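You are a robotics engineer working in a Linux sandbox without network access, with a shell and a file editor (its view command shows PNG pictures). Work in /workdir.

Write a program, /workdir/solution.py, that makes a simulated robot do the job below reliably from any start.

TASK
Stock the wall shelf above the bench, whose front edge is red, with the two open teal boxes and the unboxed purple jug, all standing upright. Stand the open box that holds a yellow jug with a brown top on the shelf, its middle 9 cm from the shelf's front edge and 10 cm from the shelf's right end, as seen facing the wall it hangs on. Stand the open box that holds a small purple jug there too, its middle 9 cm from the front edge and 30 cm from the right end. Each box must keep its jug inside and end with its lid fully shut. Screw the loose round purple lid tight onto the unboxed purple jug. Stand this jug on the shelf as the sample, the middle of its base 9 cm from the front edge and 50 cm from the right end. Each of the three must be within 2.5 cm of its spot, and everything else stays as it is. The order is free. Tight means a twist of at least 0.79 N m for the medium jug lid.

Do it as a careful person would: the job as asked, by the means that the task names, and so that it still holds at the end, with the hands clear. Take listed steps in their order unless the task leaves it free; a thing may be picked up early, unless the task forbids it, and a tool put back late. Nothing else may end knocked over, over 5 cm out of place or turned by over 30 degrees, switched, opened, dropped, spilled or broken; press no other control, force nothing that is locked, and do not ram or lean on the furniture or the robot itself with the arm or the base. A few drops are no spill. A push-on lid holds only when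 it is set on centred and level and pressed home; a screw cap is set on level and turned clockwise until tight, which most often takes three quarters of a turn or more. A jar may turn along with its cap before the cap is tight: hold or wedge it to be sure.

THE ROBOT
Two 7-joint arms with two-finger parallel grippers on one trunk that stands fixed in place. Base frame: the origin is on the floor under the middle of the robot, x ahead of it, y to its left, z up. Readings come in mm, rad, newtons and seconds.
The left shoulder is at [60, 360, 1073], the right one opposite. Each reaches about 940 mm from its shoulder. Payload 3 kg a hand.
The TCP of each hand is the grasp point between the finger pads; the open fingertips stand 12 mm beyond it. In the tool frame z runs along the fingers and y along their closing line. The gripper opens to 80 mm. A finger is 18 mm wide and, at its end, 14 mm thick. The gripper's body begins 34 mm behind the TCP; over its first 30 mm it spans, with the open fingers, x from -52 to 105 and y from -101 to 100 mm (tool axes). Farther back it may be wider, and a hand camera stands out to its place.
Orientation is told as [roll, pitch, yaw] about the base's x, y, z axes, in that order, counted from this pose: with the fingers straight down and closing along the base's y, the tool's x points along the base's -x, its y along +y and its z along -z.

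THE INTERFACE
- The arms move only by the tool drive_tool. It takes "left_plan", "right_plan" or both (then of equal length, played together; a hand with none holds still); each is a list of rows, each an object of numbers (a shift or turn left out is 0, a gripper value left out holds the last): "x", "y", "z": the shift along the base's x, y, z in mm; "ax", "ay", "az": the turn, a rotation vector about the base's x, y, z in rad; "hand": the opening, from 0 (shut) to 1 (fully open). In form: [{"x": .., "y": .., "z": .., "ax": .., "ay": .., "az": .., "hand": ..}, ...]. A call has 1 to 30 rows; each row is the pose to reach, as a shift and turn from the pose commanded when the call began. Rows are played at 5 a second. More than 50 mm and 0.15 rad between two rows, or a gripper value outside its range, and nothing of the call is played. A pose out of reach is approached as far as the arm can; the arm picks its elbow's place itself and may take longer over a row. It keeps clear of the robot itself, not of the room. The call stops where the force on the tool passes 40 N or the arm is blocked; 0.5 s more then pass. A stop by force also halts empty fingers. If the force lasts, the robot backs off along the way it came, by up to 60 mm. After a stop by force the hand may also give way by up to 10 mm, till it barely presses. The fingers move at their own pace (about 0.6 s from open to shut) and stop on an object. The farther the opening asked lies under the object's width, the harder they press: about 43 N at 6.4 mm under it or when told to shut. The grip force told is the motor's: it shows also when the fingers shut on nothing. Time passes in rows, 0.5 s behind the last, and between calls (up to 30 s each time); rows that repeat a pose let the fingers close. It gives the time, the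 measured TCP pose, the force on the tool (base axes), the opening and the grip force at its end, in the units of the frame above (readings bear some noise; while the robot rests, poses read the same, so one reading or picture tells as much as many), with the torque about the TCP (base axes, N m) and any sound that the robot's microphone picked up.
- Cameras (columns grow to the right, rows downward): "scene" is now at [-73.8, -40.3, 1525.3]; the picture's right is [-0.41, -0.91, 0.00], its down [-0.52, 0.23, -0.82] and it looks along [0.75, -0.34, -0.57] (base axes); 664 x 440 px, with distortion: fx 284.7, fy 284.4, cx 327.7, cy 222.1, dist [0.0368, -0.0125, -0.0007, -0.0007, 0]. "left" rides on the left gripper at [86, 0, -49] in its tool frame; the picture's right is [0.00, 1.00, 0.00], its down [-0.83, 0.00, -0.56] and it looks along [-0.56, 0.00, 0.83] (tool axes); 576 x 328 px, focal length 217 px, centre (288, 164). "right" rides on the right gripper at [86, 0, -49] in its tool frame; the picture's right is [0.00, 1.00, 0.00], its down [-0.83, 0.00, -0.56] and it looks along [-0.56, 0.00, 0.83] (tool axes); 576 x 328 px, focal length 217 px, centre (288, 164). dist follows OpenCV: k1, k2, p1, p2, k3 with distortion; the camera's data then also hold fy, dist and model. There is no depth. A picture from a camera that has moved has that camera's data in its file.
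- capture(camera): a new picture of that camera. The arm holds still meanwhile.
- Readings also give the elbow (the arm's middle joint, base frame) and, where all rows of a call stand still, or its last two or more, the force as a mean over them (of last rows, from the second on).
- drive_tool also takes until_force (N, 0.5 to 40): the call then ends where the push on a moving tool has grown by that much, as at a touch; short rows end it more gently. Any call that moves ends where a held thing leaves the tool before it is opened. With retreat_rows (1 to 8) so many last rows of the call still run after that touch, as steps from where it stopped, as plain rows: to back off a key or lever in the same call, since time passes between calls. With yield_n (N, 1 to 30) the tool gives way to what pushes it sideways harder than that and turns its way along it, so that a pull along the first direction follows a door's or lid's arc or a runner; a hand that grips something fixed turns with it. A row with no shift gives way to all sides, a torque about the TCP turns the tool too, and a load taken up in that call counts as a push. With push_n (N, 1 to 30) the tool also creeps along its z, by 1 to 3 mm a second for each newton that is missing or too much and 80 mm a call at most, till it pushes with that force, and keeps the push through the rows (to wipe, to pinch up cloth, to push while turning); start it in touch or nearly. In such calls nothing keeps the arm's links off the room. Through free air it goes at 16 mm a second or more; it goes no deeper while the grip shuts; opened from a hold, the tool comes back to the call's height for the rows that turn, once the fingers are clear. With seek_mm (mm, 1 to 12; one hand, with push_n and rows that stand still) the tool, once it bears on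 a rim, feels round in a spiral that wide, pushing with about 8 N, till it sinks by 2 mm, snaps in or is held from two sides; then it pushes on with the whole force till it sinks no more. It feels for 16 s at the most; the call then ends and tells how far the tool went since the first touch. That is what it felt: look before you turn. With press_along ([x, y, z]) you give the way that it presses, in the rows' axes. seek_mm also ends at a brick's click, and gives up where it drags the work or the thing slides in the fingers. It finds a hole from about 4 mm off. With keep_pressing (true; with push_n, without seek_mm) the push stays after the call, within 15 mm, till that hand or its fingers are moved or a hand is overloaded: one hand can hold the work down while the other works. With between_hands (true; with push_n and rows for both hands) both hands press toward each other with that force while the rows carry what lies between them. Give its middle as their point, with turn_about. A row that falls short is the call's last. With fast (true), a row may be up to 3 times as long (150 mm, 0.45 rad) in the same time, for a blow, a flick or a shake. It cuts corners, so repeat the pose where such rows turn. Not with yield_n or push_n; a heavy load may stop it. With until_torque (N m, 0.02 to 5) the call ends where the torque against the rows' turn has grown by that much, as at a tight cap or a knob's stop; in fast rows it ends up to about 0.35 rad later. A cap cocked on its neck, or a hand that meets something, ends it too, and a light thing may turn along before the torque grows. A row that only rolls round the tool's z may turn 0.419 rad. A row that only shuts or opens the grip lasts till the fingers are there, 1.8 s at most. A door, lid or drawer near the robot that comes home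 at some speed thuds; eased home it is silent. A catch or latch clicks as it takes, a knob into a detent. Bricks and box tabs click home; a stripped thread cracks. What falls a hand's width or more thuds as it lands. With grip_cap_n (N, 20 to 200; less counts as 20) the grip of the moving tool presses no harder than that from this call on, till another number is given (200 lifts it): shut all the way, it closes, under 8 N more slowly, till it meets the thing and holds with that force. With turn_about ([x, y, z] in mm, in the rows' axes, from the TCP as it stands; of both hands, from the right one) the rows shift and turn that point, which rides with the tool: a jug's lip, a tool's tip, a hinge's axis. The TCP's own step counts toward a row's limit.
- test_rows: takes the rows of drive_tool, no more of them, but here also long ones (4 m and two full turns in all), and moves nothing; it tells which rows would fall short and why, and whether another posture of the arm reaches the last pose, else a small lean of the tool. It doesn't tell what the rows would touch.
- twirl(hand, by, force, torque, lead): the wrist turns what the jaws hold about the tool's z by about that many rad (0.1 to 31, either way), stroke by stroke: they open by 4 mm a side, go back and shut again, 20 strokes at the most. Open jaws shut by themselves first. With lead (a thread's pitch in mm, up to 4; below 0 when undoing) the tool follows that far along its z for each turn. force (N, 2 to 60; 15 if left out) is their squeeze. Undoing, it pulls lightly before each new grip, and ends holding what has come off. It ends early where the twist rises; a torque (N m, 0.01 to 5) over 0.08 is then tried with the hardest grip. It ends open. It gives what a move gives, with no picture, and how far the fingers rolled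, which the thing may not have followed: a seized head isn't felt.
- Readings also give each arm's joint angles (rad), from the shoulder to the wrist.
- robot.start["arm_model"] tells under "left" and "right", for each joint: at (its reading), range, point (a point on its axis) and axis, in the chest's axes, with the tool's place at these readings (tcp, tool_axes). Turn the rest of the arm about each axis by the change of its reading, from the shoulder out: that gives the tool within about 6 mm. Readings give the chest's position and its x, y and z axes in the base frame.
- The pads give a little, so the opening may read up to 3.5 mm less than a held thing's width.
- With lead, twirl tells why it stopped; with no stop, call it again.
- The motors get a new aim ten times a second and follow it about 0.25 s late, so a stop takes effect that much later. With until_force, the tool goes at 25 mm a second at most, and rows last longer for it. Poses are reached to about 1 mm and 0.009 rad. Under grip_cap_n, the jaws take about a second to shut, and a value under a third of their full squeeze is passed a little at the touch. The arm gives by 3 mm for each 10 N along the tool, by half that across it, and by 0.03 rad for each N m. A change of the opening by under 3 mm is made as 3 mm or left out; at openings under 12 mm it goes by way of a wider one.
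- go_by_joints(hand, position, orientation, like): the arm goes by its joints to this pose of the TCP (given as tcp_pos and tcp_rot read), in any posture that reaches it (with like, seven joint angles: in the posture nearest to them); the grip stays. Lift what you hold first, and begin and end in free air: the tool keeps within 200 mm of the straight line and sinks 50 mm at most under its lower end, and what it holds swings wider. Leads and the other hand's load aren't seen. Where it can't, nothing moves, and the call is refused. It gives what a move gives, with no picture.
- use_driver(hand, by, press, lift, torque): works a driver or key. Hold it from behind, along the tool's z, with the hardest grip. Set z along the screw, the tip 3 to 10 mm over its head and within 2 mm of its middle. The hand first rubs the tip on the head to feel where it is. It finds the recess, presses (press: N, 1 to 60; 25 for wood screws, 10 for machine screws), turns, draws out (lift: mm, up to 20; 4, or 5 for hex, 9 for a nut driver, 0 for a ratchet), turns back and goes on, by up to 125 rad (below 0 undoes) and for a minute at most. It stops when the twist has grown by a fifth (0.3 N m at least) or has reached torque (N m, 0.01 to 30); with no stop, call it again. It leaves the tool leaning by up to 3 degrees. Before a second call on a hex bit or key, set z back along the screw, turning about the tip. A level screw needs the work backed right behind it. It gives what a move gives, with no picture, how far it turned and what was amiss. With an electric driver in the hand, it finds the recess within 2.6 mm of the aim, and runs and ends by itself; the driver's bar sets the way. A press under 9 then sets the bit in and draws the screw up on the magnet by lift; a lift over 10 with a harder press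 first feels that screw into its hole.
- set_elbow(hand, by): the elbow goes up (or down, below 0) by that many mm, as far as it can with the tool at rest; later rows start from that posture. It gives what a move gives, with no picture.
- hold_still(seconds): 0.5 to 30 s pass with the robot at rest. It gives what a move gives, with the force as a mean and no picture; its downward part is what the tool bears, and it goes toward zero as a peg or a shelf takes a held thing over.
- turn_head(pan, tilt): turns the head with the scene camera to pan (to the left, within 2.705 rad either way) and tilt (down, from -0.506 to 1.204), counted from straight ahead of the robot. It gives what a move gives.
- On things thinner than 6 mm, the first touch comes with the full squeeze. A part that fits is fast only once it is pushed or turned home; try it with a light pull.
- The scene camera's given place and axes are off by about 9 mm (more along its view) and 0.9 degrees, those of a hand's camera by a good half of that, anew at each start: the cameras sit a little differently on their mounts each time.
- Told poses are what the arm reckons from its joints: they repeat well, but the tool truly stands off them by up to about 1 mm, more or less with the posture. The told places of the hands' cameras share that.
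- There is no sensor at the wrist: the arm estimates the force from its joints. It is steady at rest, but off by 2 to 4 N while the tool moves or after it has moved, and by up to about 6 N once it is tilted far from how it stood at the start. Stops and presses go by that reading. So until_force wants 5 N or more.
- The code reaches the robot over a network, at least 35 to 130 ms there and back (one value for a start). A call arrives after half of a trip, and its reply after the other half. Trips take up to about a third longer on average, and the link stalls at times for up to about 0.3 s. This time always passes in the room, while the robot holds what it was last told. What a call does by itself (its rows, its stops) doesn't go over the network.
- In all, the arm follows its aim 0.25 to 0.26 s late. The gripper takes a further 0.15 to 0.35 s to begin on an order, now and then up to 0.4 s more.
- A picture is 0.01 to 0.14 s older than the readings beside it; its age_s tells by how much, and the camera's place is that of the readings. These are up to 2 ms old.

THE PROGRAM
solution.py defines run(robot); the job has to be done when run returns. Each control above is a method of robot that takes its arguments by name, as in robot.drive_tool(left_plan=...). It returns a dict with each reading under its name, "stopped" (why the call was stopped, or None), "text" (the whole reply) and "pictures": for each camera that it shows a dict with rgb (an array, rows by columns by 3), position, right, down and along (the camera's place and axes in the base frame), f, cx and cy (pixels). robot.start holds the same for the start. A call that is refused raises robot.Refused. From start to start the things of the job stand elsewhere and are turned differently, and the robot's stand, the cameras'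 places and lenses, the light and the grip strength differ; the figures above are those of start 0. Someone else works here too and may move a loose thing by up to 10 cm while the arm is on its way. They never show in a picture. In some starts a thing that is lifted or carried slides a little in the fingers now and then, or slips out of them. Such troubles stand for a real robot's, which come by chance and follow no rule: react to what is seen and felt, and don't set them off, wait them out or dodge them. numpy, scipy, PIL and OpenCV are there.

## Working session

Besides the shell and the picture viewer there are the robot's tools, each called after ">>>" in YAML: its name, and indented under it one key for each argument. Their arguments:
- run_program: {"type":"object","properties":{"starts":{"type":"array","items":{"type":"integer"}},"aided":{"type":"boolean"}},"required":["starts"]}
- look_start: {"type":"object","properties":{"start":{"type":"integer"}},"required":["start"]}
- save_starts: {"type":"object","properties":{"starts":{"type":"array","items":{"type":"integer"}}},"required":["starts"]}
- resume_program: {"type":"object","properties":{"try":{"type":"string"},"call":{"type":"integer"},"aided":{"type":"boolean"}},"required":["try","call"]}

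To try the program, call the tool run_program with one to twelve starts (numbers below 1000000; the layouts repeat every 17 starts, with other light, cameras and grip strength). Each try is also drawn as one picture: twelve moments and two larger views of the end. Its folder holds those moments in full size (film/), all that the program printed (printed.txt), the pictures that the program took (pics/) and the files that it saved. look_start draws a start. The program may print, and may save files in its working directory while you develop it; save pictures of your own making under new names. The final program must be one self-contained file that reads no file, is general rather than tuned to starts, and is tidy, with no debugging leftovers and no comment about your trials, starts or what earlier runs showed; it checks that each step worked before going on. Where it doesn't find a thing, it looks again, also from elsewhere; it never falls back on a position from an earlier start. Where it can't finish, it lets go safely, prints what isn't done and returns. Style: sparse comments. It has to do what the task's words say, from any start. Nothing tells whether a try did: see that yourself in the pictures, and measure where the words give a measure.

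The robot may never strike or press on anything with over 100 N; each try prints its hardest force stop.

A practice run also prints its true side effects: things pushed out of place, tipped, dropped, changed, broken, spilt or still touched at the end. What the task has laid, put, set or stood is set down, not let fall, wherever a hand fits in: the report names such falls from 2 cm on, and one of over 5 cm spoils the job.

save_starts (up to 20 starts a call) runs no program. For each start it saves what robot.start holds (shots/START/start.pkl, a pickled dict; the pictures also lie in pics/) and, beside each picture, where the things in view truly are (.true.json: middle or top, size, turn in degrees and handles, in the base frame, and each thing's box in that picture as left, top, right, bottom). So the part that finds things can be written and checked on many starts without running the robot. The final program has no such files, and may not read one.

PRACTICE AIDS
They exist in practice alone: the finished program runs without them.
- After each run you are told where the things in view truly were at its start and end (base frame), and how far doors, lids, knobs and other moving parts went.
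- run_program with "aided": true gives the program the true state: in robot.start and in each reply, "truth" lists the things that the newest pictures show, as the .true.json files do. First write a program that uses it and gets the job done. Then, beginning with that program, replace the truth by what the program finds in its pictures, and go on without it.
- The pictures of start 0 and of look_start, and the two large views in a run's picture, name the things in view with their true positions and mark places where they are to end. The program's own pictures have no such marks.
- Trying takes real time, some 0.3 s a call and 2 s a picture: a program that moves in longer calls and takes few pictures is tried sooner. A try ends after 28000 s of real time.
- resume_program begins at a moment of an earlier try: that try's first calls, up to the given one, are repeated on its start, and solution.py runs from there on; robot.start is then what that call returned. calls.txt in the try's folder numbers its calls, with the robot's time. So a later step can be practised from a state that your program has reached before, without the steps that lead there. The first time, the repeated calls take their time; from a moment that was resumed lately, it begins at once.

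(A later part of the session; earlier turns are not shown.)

```bash
cd /workdir; cat dev/p_job.py
```

```text
def cuboid(*spans):
    return np.stack(np.meshgrid(*[np.linspace(a, b, int((b - a) / 20) + 2) for a, b in spans]), -1).reshape(-1, 3)


HAND = np.vstack([cuboid((-32, 32), (-101, 101), (-110, -34)), cuboid((-52, 106), (-22, 22), (-100, -36)),
                  cuboid((-10, 10), (-60, 60), (-34, 12)), cuboid((-55, 55), (-55, 55), (-250, -110))])


def gap(points, pose, low, high):
    local = (points - pose.pos) @ spin(pose.yaw)
    return np.linalg.norm(np.maximum(np.maximum(low - local, local - high), 0), axis=-1).min()


class Job:
    def __init__(self, robot):
        readings = dict(robot.start)
        self.right, self.left = Arm(robot, "right", readings), Arm(robot, "left", readings)
        self.eyes = Eyes(self.right)
        self.bench = self.shelf = self.jug = self.cap = None
        self.boxes, self.shelved, self.trail = {}, {}, []
        self.cap_on = False

    def room(self, points, jug=False):
        """Least distance from the points to the boxes and, if asked, to the jug."""
        gaps = [999.0]
        for box in self.boxes.values():
            gaps += [gap(points, box, [-74, -53, -193], [74, 53, 0]), gap(points, box, [-74, -130, 0], [74, -53, 90])]
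        if jug:
            gaps.append(gap(points, self.jug, [-51, -51, 0], [82, 51, JUG_HEIGHT]))
        return min(gaps)

    def roomiest(self, pos, choices, jug=False, enough=30):
        """The first of the (tilt, yaw, roll) choices that leaves the hand enough room, else the best."""
        return max(choices, key=lambda choice: min(enough, self.room(pos + HAND @ tool(*choice).T, jug)))

    def travel(self, pos, rot, lean=0.0):
        """Takes the right hand to a pose by a way above the things on the bench."""
        arm, clear = self.right, self.bench + 300
        if np.linalg.norm((pos - arm.pos)[:2]) > 30 or np.linalg.norm(turn_between(arm.rot, rot)) > 0.3:
            if arm.pos[2] < clear - 5:
                arm.move((arm.pos + UP * (clear - arm.pos[2]), None))
            arm.jump(pos + UP * max(0, clear - pos[2]), rot, lean)
        if np.linalg.norm(pos - arm.pos) > 1:
            arm.move((pos, rot))

    def search(self, find, guess):
        """Looks for a thing from high up and from several sides."""
        views = []
        for yaw in (0, 90, 170):
            spot = self.shelf.at(np.clip(guess.pos[0] - self.shelf.pos[0], 200, 350), 380, 0)
            self.travel(np.r_[spot[:2], self.bench + 430] - 60 * heading(yaw), tool(0, yaw))
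            views.append(self.eyes.look())
            seen = find(views, guess, 300)
            if seen:
                return seen
        raise Failed("it was not found again")

    def close_in(self, find, guess, vantage):
        """Follows a thing with the hand till it is seen to stand where the hand is aimed."""
        for _ in range(6):
            self.travel(*vantage(guess))
            seen = find([self.eyes.look()], guess, 120) or self.search(find, guess)
            if np.linalg.norm(seen.pos - guess.pos) < 4 and abs(wrap(seen.yaw - guess.yaw)) < 10:
                return seen
            guess = seen
        raise Failed("it does not keep still")

    def take(self, pos, rot, widths, back=22):
        """Moves in gently along the fingers and grips; the opening must then lie within the widths."""
        arm = self.right
        arm.move((pos - back * rot[:, 2], rot))
        if arm.drive((pos, rot), until_force=8) and arm.drive((pos, rot), until_force=8):
            raise Failed("the fingers met something on their way in")
        if not widths[0] < arm.grip(0) < widths[1]:
            raise Failed(f"the fingers shut to {arm.width} mm")
        self.trail = [(pos, rot)]

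    def carry(self, *poses, **options):
        arm, width = self.right, self.right.width
        for pose in poses:
            stopped = arm.drive(pose, **{"step": 22, **options})
            if arm.width < width - max(1.5, width / 10):
                self.trail = []
                raise Failed("it slipped out of the fingers")
            if stopped:
                raise Failed(stopped)
            self.trail.append((arm.pos, arm.rot))

    def touch_down(self, pos):
        """Lowers the load till it is borne, twice at the same height, near pos."""
        touch = np.inf
        for _ in range(5):
            if self.right.drive((pos - UP * 14, None), until_force=7, step=4) and touch - self.right.pos[2] < 1.5:
                return
            touch = self.right.pos[2]
        raise Failed("no support was felt")

    def release(self, opening):
        self.trail = []
        self.right.grip(opening)

    def leave_shelf(self):
        arm = self.right
        along, out, up = (arm.pos - self.shelf.pos) @ spin(self.shelf.yaw)
        if out < 100 and up > 0:
            up = max(up + 30, 240)
            arm.drive((self.shelf.at(along, out + 15, up), None), (self.shelf.at(min(along, 300), 150, up), None))

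    def let_go(self):
        """Takes a load back along its way and sets it down, then clears both hands."""
        arm = self.right
        if self.trail and arm.width > 1:
            start, rot = self.trail[0]
            arm.drive(*self.trail[:0:-1], (start + UP * 25, rot), step=20)
            arm.drive((start - UP * 5, rot), until_force=7)
        self.release(36 if arm.width < 40 else 80)
        arm.drive((arm.pos - 50 * arm.rot[:, 2], None))
        self.leave_shelf()
        if self.left.pos[2] < self.bench + 200:
            self.release_handle()
        self.park_left()

    def attempt(self, label, step, *args):
        for _ in range(5):
            try:
                step(*args)
                return True
            except Failed as trouble:
                print(f"{label}: {trouble}")
                self.let_go()
        return False

    def park_left(self):
        self.left.jump(np.array([430.0, 400.0, 1250.0]), tool(0, -10))

    def survey(self):
        self.park_left()
        self.shelf, self.jug, self.cap, self.boxes = self.eyes.survey()
        self.bench = self.jug.pos[2]
        self.travel(self.shelf.at(125, 225, 100), tool(0, 0))
        self.eyes.look()
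        for tilt, yaw, roll, height in ((0, 10, 0, 130), (0, 100, 0, 260), (0, 190, 0, 130), (30, 0, 180, 140),
                                        (25, 100, 0, 160)):
            rot = tool(tilt, yaw, roll)
            self.travel(self.jug.pos + UP * JUG_HEIGHT - height * rot[:, 2], rot)
            self.jug = self.eyes.jug([self.eyes.look()], self.jug, 150) or self.jug
        for along, out, up, rot in ((90, 160, 170, tool(30, -60)), (260, 140, 190, tool(10, -70))):
            self.travel(self.shelf.at(along, out, up), rot)
            self.eyes.look()

    def free_spot(self, near, reach, apart):
        """A place on the bench near a point, clear of the boxes and of another place."""
        outermost = max(self.jug.pos[1], self.cap.pos[1]) + 30
        spots = near + cuboid((-reach, reach), (-150, 150), (0, 0))
        spots = spots[spots[:, 1] <= outermost]
        return max(spots, key=lambda spot: min(self.room(spot[None] + UP * 50), np.linalg.norm((spot - apart)[:2]) - 50, 160)
                   - 0.05 * np.linalg.norm(spot - near))

    def present_jug(self, handle=110):
        """Stands the jug in the open, its handle toward the left hand."""
        arm, neck = self.right, UP * (JUG_HEIGHT - 4)

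        def grasp_yaw(jug):
            turn = wrap(handle - jug.yaw)
            yaws = [wrap(jug.yaw + offset - 85) + 85 for offset in (180, 225, 135, 45, 315, 0)]
            return self.roomiest(jug.pos + neck, [(0, yaw) for yaw in yaws
                                                  if -40 < min(yaw, yaw + turn) and max(yaw, yaw + turn) < 205])[1]

        for _ in range(4):
            arm.grip(80)
            self.jug = self.close_in(self.eyes.jug, self.jug, lambda jug: (jug.pos + neck + UP * 55, tool(0, grasp_yaw(jug))))
            if abs(wrap(self.jug.yaw - handle)) < 20:
                return
            yaw = bearing(-arm.rot[:, 0])
            self.take(self.jug.pos + neck, tool(0, yaw), (56, 67))
            spot = self.free_spot(np.r_[620, self.jug.pos[1], self.bench], 20, self.cap.pos)
            turn = wrap(handle - self.jug.yaw)
            self.carry((arm.pos + UP * 15, None), ((arm.pos + spot + neck) / 2 + UP * 15, tool(0, yaw + turn / 2)),
                       (spot + neck + UP * 15, tool(0, yaw + turn)), step=15)
            self.touch_down(spot + neck)
            self.release(80)
            self.jug = Pose(spot, handle)
        raise Failed("the jug could not be turned")

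    def pick_cap(self):
        arm = self.right

        def vantage(cap):
            yaws = (60, 90, 30, 120, 0, 150, 180, -30)
            return cap.pos + UP * 50, tool(*self.roomiest(cap.pos, [(0, yaw) for yaw in yaws], jug=True))

        self.cap = self.close_in(self.eyes.cap, self.cap, vantage)
        self.take(self.cap.pos - UP * 2.5, tool(0, bearing(-arm.rot[:, 0])), (66, 75))
        self.carry((arm.pos + UP * 270, None))
        self.eyes.look()

    def over_mouth(self, jug):
        return jug.pos + UP * (JUG_HEIGHT + 110), tool(0, 200)

    def hold_handle(self):
        arm = self.left
        for _ in range(5):
            self.jug = jug = self.close_in(self.eyes.jug, self.jug, self.over_mouth)
            rot, out, pos = tool(52, jug.yaw + 180), heading(jug.yaw), jug.at(HANDLE_REACH, 0, 97)
            arm.jump(pos + 70 * out + UP * 120, rot, 0.3)
            arm.move((pos + 45 * out, rot), opening=44)
            seen = self.eyes.jug([self.eyes.look()], jug, 120)
            if seen and np.linalg.norm(seen.pos - jug.pos) < 6:
                if not arm.drive((pos, rot), until_force=8) and 8 < arm.grip(0) < 18:
                    return
            self.release_handle()
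        raise Failed("the jug's handle could not be held")

    def release_handle(self):
        arm = self.left
        back = unit(arm.rot[:, 2] * [-1, -1, 0])
        arm.grip(44)
        arm.move((arm.pos + 60 * back, None), (arm.pos + 80 * back + UP * 150, None))

    def regrip_cap(self, yaw):
        arm, rot = self.right, tool(0, yaw)
        arm.grip(80)
        arm.move((arm.pos + UP * 55, None))
        arm.jump(arm.pos, rot)
        cap = self.eyes.cap([self.eyes.look()], Pose(self.jug.at(0, 0, CAPPED_HEIGHT + 1)), 30)
        if not cap:
            self.cap_on = False
            raise Failed("the lid is not on the jug")
        self.take(cap.pos - UP * 3, rot, (66, 75))
        self.trail = []
        return cap.pos[2] - self.jug.pos[2]

    def seat_cap(self):
        arm, rot = self.right, tool(0, 200)
        self.jug = self.close_in(self.eyes.jug, self.jug, self.over_mouth)
        seat = self.jug.at(0, 0, CAPPED_HEIGHT + 1)
        if arm.width < 60:
            raise Failed("the lid slipped out of the fingers")
        self.carry((seat + UP * 50, rot))
        self.eyes.look()
        self.carry((seat + UP * 24, rot))
        arm.drive((seat - UP * 6, rot), until_force=6)
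        if arm.pos[2] > seat[2] + 3:
            felt = arm.call("drive_tool", right_plan=[{}] * 3, push_n=10, seek_mm=5)["stopped"] or ""
            if arm.pos[2] > seat[2] + 3 and "two sides" not in felt:
                raise Failed("the lid does not settle on the neck")
        if arm.width < 60:
            raise Failed("the lid slipped out of the fingers")
        self.trail, self.cap_on = [], True

    def tighten(self):
        arm, twists = self.right, []
        arm.call("drive_tool", right_plan=[{}] * 4, push_n=15)
        while len(twists) < 20 and max(twists, default=0) < 1.5 * TIGHT:
            arm.call("drive_tool", right_plan=[{"az": -0.02}] + [{"az": -0.04}] * 3)
            twists.append(arm.read("moment")[2])
        print("twists", np.round(twists, 2).tolist(), arm.read("finger_force"))
        return twists[-1] >= 1.5 * TIGHT or np.mean(twists[-6:]) > 1.17 * TIGHT

    def screw_cap(self):
        arm = self.right
        for _ in range(8):
            start = arm.rot
            stroke = [(arm.pos, spin(-turn) @ start) for turn in (60, 120, 175)]
            if arm.drive(*stroke, turn=0.11, push_n=8, until_torque=0.45):
                if self.regrip_cap(self.jug.yaw + 20) > CAPPED_HEIGHT + 2.5:
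                    arm.drive((arm.pos, spin(60) @ arm.rot), turn=0.11, push_n=5)
                elif self.tighten():
                    arm.grip(80)
                    arm.move((arm.pos + UP * 70, None))
                    self.eyes.look()
                    return
            self.regrip_cap(200)
        raise Failed("the lid does not come tight")

    def cap_jug(self):
        if not self.cap_on:
            self.present_jug()
            self.pick_cap()
        self.hold_handle()
        if self.cap_on:
            self.regrip_cap(200)
        else:
            self.seat_cap()
        self.screw_cap()
        self.release_handle()
        self.park_left()

    def spot(self, name, forward=0.0):
        return self.shelf.at(SPOTS[name], forward - SET_BACK, 0)

    def shelve_jug(self):
        arm = self.right

        def grasp(top, yaw):
            return top - UP * 7 - 3 * heading(yaw), tool(50, yaw, 180)

        def grasp_yaw(cap):
            return self.roomiest(cap.pos, [(50, yaw, 180) for yaw in (-20, -35, -50, -65, 0)], enough=20)[1]

        def vantage(cap):
            pos, rot = grasp(cap.pos, grasp_yaw(cap))
            return pos - 60 * rot[:, 2] + UP * 15, rot

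        arm.grip(80)
        cap = self.close_in(self.eyes.cap, Pose(self.jug.at(0, 0, CAPPED_HEIGHT)), vantage)
        self.take(*grasp(cap.pos, bearing(arm.rot[:, 2])), (66, 75), back=50)
        self.carry((arm.pos + UP * 15, None), step=8)
        self.eyes.look()
        pos, rot = grasp(self.spot("jug") + UP * CAPPED_HEIGHT, self.shelf.yaw - 35)
        self.carry((arm.pos + UP * 280, None), (pos + spin(self.shelf.yaw) @ [-70, 220, 45], rot))
        self.eyes.look()
        self.carry((pos + UP * 45, rot), (pos + UP * 22, rot), step=18)
        self.touch_down(pos)
        print("jug down", arm.pos - pos)
        self.release(80)
        arm.move((arm.pos - 60 * rot[:, 2] + UP * 10, rot))
        self.eyes.look()
        arm.move((self.shelf.at(290, 110, 230), rot))

    def shelve_box(self, name):
        arm, near = self.right, SPOTS[name] < 200
        tilt, lean = (5, -1.1) if near else (11.5, -0.25)

        def pinch(box):
            return box.at(8, 51, -20), tool(tilt, box.yaw)

        def vantage(box, height):
            pos, rot = pinch(box)
            return pos + UP * height, rot, lean

        box = self.close_in(self.eyes.box, self.boxes[name], lambda box: (box.at(-20, 10, 190), tool(0, 0), lean))
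        arm.grip(32)
        self.boxes[name] = box = self.close_in(self.eyes.box, box, lambda box: vantage(box, 100))
        self.take(*pinch(box), (1.2, 6), back=40)
        self.carry((arm.pos + UP * 15, None), step=8)
        self.eyes.look()
        goal = Pose(self.spot(name, 4) + UP * BOX[2], self.shelf.yaw, 99)
        pos, rot = pinch(goal)
        out = heading(self.shelf.yaw + 90)
        self.carry((arm.pos + UP * 300 + out * max(0, 280 - (arm.pos - pos) @ out), None), (pos + 260 * out + UP * 47, rot))
        self.eyes.look()
        self.carry((pos + UP * 47, rot), (pos + UP * 25, rot), step=18)
        self.touch_down(pos)
        print("box down", arm.pos - pos)
        hover = pos + UP * (arm.pos[2] - pos[2] + 9)
        self.carry((hover, rot))
        arm.drive((hover - out * 69, rot), until_force=10)
        self.carry((hover, rot), step=15)
        self.eyes.look()
        self.touch_down(pos)
        self.release(36)
        self.shelved[name] = goal
        del self.boxes[name]
        arm.move((arm.pos + 12 * out, rot), (pos + 12 * out + UP * 45, rot), (pos + 120 * out + UP * 60, rot), step=20)

    def shut_lid(self, name):
        arm, box = self.right, self.shelved[name]
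        rot, halfway = tool(78, box.yaw - 28, -90), (box.at(-60, 130, 125), tool(45, box.yaw - 20, -45))

        def on_lid(angle, radius, off, inward):
            y, z, _ = radius * heading(angle) + off * heading(angle + 90)
            return box.at(inward - BOX[0] / 2, y - BOX[1] / 2, z), rot

        arm.move(halfway, (box.at(-135, 20, 95), rot), opening=0)
        self.shelved[name] = box = self.eyes.box([self.eyes.look()], box, 40)
        arm.move(on_lid(box.lid, 68, 26, -28), step=20)
        arm.move(on_lid(box.lid, 68, 26, 0), until_force=8)
        arm.move(*[on_lid(angle, 70, 18, min(8, (box.lid - angle) / 8)) for angle in np.linspace(box.lid - 8, 12, 12)], step=10)
        arm.drive(on_lid(0, 72, 6, 8), until_force=7, step=1.5)
        arm.move((arm.pos + UP * 30, None), (box.at(-120, 50, 90), rot))
        self.shelved[name] = self.eyes.box([self.eyes.look()], box, 40)
        arm.move(halfway, (box.at(0, 240, 60), tool(10, 0)))


def run(robot):
    job = Job(robot)
    job.survey()
    job.right.call("turn_head", pan=1.2, tilt=0.3)
    job.attempt("lid onto the jug", job.cap_jug) and job.attempt("jug to the shelf", job.shelve_jug)
    for name in ("purple", "yellow"):
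        job.attempt(f"{name} box", job.shelve_box, name) and job.attempt(f"{name} lid", job.shut_lid, name)
    job.right.call("turn_head", pan=-0.8, tilt=0.4)
    job.eyes.look("scene")
```

```bash
cd /workdir; cat dev/p_stub.py dev/p_truth.py dev/cam.py dev/sheet.py; ls runs; ls runs/014* | head -40
```

```text
class Eyes:
    def __init__(self, arm):
        self.arm = arm; self.last = {}
    def look(self, camera='right'):
        self.arm.call('capture', camera=camera); return self.arm.readings['truth']
    def get(self, views, name, near, reach):
        L = [t for t in views[-1] if t['name'] == name and (near is None or np.linalg.norm((np.array(t['centre']) - near.pos)[:2]) < reach + 20)]
        if not L:
            if near: print('   not seen', name)
            return None
        t = min(L, key=lambda t: np.linalg.norm(np.array(t['centre']) - near.pos)) if near else L[0]
        if t.get('tilt'): print('   tilt', name, t['tilt'], t['centre'])
        return t
    def note(self, name, seen, guess):
        if guess and (np.linalg.norm(seen.pos - guess.pos) > 6 or abs(wrap(seen.yaw - guess.yaw)) > 5): print('   MOVED', self.arm.readings['time_s'], name, guess.pos.round(), (seen.pos - guess.pos).round(), wrap(seen.yaw - guess.yaw), 'hands at', (self.arm.pos-guess.pos).round(), (self.arm.readings['left_tcp_pos']-guess.pos).round())
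        return seen
    def jug(self, views, guess, reach):
        t = self.get(views, 'medium vacuum jug', guess, reach)
        if t:
            J = np.array(t['centre']) - 16 * heading(t['yaw']); J[2] = t['foot_top_z'][0]; return self.note('jug', Pose(J, t['yaw']), guess)
    def cap(self, views, guess, reach):
        t = self.get(views, 'medium jug lid', guess, reach)
        if t: return self.note('cap', Pose(np.array(t['centre']) + UP * 8), guess)
    def box(self, views, guess, reach):
        t = self.get(views, 'small jug box', guess, reach)
        if t:
            B = Pose(np.array(t['centre']) + UP * 96.5, wrap(t['yaw'] + 180)); l = self.get(views, 'small jug box lid', B, 100); B.lid = l['now'] if l else guess.lid
            return self.note('box', B, guess)
    def survey(self):
        v = [self.look('right') + self.look('scene')]
        s = [t for t in v[0] if t['name'] == 'display shelf'][0]['top']; by = s[1] + 355
        self.arm.jump(np.array([400, by + 100, 1300.]), tool(0, 0)); v = [v[0] + self.look()]
        boxes = {n: self.box(v, Pose([x, by, 1012.5]), 60) for n, x in (('yellow', 420), ('purple', 680))}
        return Pose([s[0] - 420, s[1] + 110, s[2]]), self.jug(v, None, 0), self.cap(v, None, 0) or Pose([420, by + 200, 836]), boxes


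import json, sys, traceback
LOG = []
_call = Arm.call
def _logged(self, name, **k):
    o = _call(self, name, **k)
    rd = self.readings
    ex = [l for l in o['text'].split('\n') if not l.startswith(('left', 'right', 'chest', 'head', 'time', 'taken', 'stops so'))]
    who = '>'.join([f.name for f in traceback.extract_stack() if f.filename.endswith('solution.py')][1:-1])
    if ex and not all('as much as was asked' in e or 'torque grew' in e or 'heard: thud'==e and 'shut_lid' in who for e in ex): print('   !', rd['time_s'], who, [e[:110] for e in ex])
    LOG.append(dict(name=name, who=who, t=rd['time_s'], truth=rd.get('truth') if name == 'capture' else None, camera=k.get('camera'),
                    **{n: rd[n] for n in rd if n.startswith(('right_', 'left_'))}))
    json.dump(LOG[-1], _logfile); _logfile.write('\n'); _logfile.flush()
    return o
_logfile = open('log.jsonl', 'w')
Arm.call = _logged
import json,numpy as np,cv2
from PIL import Image
def load(path):
    d=json.load(open(path.replace('.png','.json')))
    d={k:(np.array(v,float) if isinstance(v,list) else v) for k,v in d.items()}
    d['rgb']=np.array(Image.open(path).convert('RGB'))
    return d
def ray(c,u,v):
    x=(u-c['cx'])/c['f']; y=(v-c['cy'])/c.get('fy',c['f'])
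    if 'dist' in c:
        x,y=cv2.undistortPoints(np.array([[[x,y]]],float),np.eye(3),c['dist'])[0,0]
    return c['right']*x+c['down']*y+c['along']
def hit(c,u,v,ax,val):
    r=ray(c,u,v); return c['position']+r*(val-c['position'][ax])/r[ax]
def tri(obs):
    A=np.zeros((3,3)); b=np.zeros(3)
    for c,u,v in obs:
        r=ray(c,u,v); r/=np.linalg.norm(r); P=np.eye(3)-np.outer(r,r); A+=P; b+=P@c['position']
    return np.linalg.solve(A,b)
import sys,glob
from PIL import Image, ImageDraw
out=sys.argv[1]; cols=int(sys.argv[2]); sc=float(sys.argv[3]); fs=sys.argv[4:]
ims=[Image.open(f).convert('RGB') for f in fs]
ims=[i.resize((int(i.width*sc),int(i.height*sc)),Image.LANCZOS) for i in ims]
w=max(i.width for i in ims); h=max(i.height for i in ims)
W=Image.new('RGB',(w*cols,h*((len(ims)+cols-1)//cols)))
for k,i in enumerate(ims):
    ImageDraw.Draw(i).text((3,3),'/'.join(fs[k].split('/')[-3::2]),fill=(255,255,0))
    W.paste(i,(w*(k%cols),h*(k//cols)))
W.save(out)
002_start0
003_start0
004_start0
005_start0
006_start0
007_start0
008_start0
009_start0
010_start0
011_start0
012_start0
012_start2
013_start1
013_start3
013_start4
013_start5
013_start6
013_start7
013_start8
013_start9
014_start10
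014_start11
014_start12
014_start13
014_start14
014_start15
014_start16
014_start17
014_start3
014_start4
runs/014_start10:
calls.txt
film
film.png
log.jsonl
pics
printed.txt
solution.py

runs/014_start11:
calls.txt
film
film.png
log.jsonl
pics
printed.txt
solution.py

runs/014_start12:
calls.txt
film
film.png
log.jsonl
pics
printed.txt
solution.py

runs/014_start13:
calls.txt
film
film.png
log.jsonl
pics
printed.txt
solution.py

runs/014_start14:
calls.txt
film
film.png
```

```bash
cd /workdir; ls runs/014_start10/pics | grep png | tr '\n' ' '; python3 - <<'E'
import json
L=[json.loads(l) for l in open('runs/014_start10/log.jsonl')]
k=0
for l in L:
    if l['name']=='capture':
        print(k,l['t'],l['camera'],l['who'][-60:],[round(x) for x in l['right_tcp_pos']]); k+=1
c=[l for l in L if l['name']=='capture'][2]
for t in c['truth']: print(t)
E
cat runs/014_start10/pics/001_*.json
```

```text
000_left.png 000_right.png 000_scene.png 003_right.png 004_scene.png 006_right.png 008_right.png 011_right.png 013_right.png 016_right.png 019_right.png 021_right.png 025_right.png 027_right.png 034_right.png 048_right.png 054_right.png 060_right.png 065_right.png 070_right.png 073_right.png 076_right.png 085_right.png 094_right.png 110_right.png 121_right.png 127_right.png 131_right.png 139_right.png 142_right.png 147_right.png 152_right.png 156_right.png 165_right.png 172_right.png 179_right.png 183_right.png 188_right.png 193_right.png 196_right.png 205_right.png 212_right.png 219_right.png 222_scene.png 0 3.4 right survey>survey>look [306, -376, 1478]
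1 3.4 scene survey>survey>look [306, -376, 1478]
2 5.3 right survey>survey>look [399, -200, 1300]
3 6.7 right survey>look [400, -320, 1300]
4 9.7 right survey>look [614, -107, 1125]
5 13.5 right survey>look [614, -107, 1255]
6 16.5 right survey>look [614, -106, 1125]
7 19.2 right survey>look [544, -106, 1116]
8 21.4 right survey>look [626, -172, 1141]
9 26.9 right survey>look [365, -386, 1370]
10 28.9 right survey>look [535, -406, 1390]
11 36.6 right attempt>cap_jug>present_jug>close_in>look [614, -107, 1046]
12 52.7 right attempt>cap_jug>present_jug>close_in>look [640, -87, 1046]
13 58.8 right attempt>cap_jug>pick_cap>close_in>look [420, -100, 886]
14 66.5 right attempt>cap_jug>pick_cap>look [420, -100, 1103]
15 72.7 right attempt>cap_jug>hold_handle>close_in>look [639, -88, 1105]
16 78.2 right attempt>cap_jug>hold_handle>look [639, -88, 1105]
17 82.5 right attempt>cap_jug>seat_cap>close_in>look [639, -88, 1105]
18 83.9 right attempt>cap_jug>seat_cap>look [640, -88, 1050]
19 103.3 right attempt>cap_jug>screw_cap>regrip_cap>look [639, -88, 1048]
20 121.5 right attempt>cap_jug>screw_cap>regrip_cap>look [639, -88, 1051]
21 140.3 right attempt>cap_jug>screw_cap>look [640, -87, 1058]
22 154.8 right attempt>shelve_jug>close_in>look [592, -72, 1046]
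23 160.9 right attempt>shelve_jug>look [635, -86, 1007]
24 168.2 right attempt>shelve_jug>look [702, -414, 1417]
25 179.0 right attempt>shelve_jug>look [734, -607, 1421]
26 186.6 right attempt>shelve_box>close_in>look [660, -290, 1203]
27 191.7 right attempt>shelve_box>close_in>look [688, -250, 1093]
28 197.8 right attempt>shelve_box>look [688, -249, 1007]
29 203.6 right attempt>shelve_box>look [584, -320, 1420]
30 217.6 right attempt>shelve_box>look [583, -581, 1382]
31 229.4 right attempt>shut_lid>look [440, -610, 1488]
32 241.3 right attempt>shut_lid>look [456, -581, 1482]
33 249.8 right attempt>shelve_box>close_in>look [399, -290, 1202]
34 253.6 right attempt>shelve_box>close_in>look [427, -249, 1092]
35 259.6 right attempt>shelve_box>look [428, -250, 1007]
36 265.1 right attempt>shelve_box>look [383, -320, 1420]
37 279.2 right attempt>shelve_box>look [383, -580, 1381]
38 290.7 right attempt>shut_lid>look [240, -611, 1488]
39 302.6 right attempt>shut_lid>look [256, -582, 1482]
40 309.7 scene look [376, -390, 1453]
{'name': 'small jug box', 'centre': [680.0, -300.0, 916.0], 'size': [147.0, 105.0, 193.0], 'yaw': -180.0, 'tilt': 0, 'foot_top_z': [820.0, 1013.0]}
{'name': 'display shelf', 'top': [695.0, -655.0, 1200.0], 'size': [200.0, 820.0], 'yaw': 90.0}
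{'name': 'small jug box lid', 'centre': [680.0, -388.0, 1053.0], 'handles': [[607.0, -406.0, 1071.0]], 'moves': 'turns', 'axis': [1.0, 0.0, 0.0], 'pivot': [680.0, -352.0, 1013.0], 'now': 133.7, 'shut_open': [0.0, 170.0]}
{'name': 'small jug box', 'centre': [420.0, -300.0, 916.0], 'size': [147.0, 105.0, 193.0], 'yaw': -180.0, 'tilt': 0, 'foot_top_z': [820.0, 1013.0]}
{'name': 'small jug box lid', 'centre': [420.0, -388.0, 1053.0], 'handles': [[347.0, -406.0, 1071.0]], 'moves': 'turns', 'axis': [1.0, 0.0, 0.0], 'pivot': [420.0, -352.0, 1013.0], 'now': 133.7, 'shut_open': [0.0, 170.0]}
{'name': 'medium vacuum jug', 'centre': [598.0, -106.0, 907.0], 'size': [134.0, 102.0, 175.0], 'yaw': -180.0, 'tilt': 0, 'foot_top_z': [820.0, 995.0]}
{'name': 'small jug lid', 'centre': [436.0, -300.0, 968.0], 'size': [64.0, 64.0, 16.0], 'yaw': -180.0, 'tilt': 0, 'foot_top_z': [960.0, 976.0]}
{'name': 'small vacuum jug', 'centre': [419.0, -300.0, 898.0], 'size': [123.0, 90.0, 150.0], 'yaw': -180.0, 'tilt': 0, 'foot_top_z': [823.0, 973.0]}cat: 'runs/014_start10/pics/001_*.json': No such file or directory
```

```bash
cd /workdir; cat runs/014_start10/pics/006_right.json; echo; cat runs/014_start10/pics/004_scene.json; echo; P=runs/014_start10/pics; python3 dev/sheet.py /tmp/a.png 3 1 $P/004_scene.png $P/003_right.png $P/006_right.png $P/008_right.png $P/011_right.png $P/013_right.png $P/016_right.png $P/019_right.png $P/021_right.png $P/025_right.png $P/027_right.png $P/034_right.png
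```

```text
{"position": [315.0, -199.8, 1348.3], "right": [-0.0011, 1.0, -0.0048], "down": [0.8274, 0.0036, 0.5617], "along": [0.5617, -0.0034, -0.8274], "f": 217.3, "cx": 288.0, "cy": 164.0, "age_s": 0.047}
{"position": [-77.4, -55.4, 1523.2], "right": [-0.5381, -0.8429, -0.0001], "down": [-0.4745, 0.303, -0.8264], "along": [0.6966, -0.4447, -0.563], "f": 274.6, "cx": 327.7, "cy": 222.1, "fy": 274.3, "dist": [0.0368, -0.0125, -0.0007, -0.0007, 0], "model": "radial", "age_s": 0.033}
```

View /tmp/a.png

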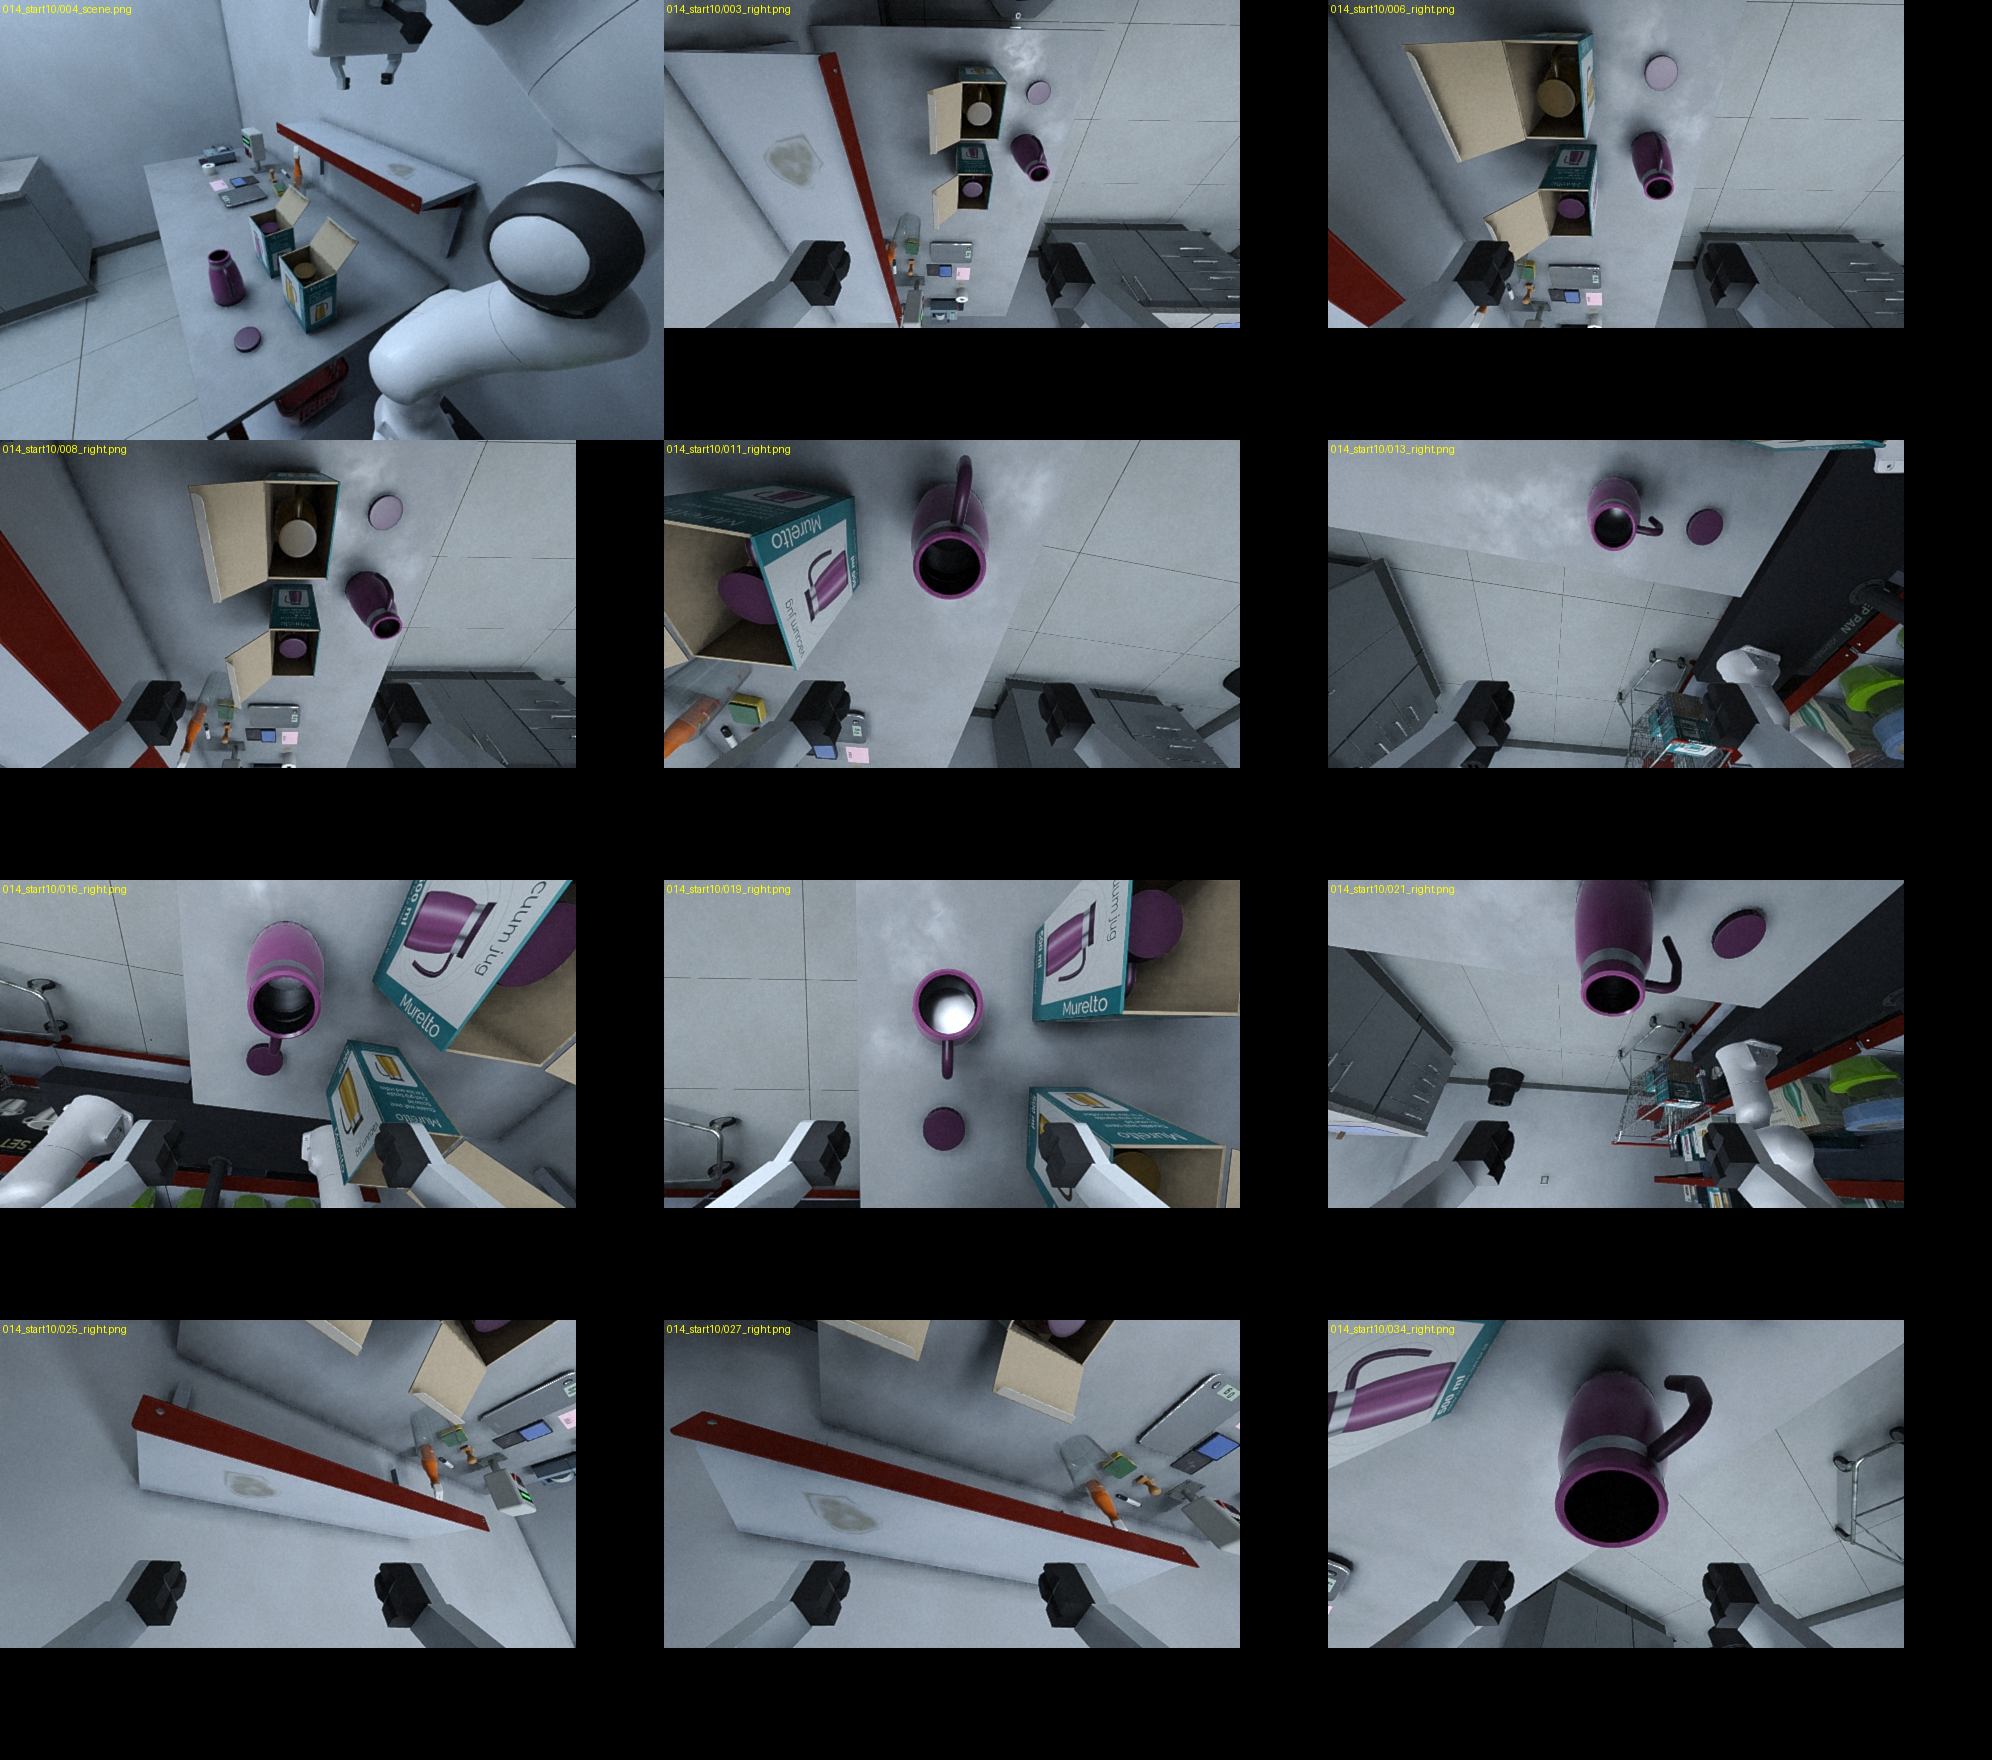

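```bash
cd /workdir; P=runs/014_start10/pics; python3 dev/sheet.py /tmp/a.png 3 1 $(for n in 048 054 060 065 070 076 085 110 121 127 131 139 142 147 152; do echo $P/${n}_right.png; done); python3 dev/sheet.py /tmp/b.png 3 1 $(for n in 156 165 172 179 183 188 205 212 219; do echo $P/${n}_right.png; done) $P/222_scene.png
```

```text
(no output)
```

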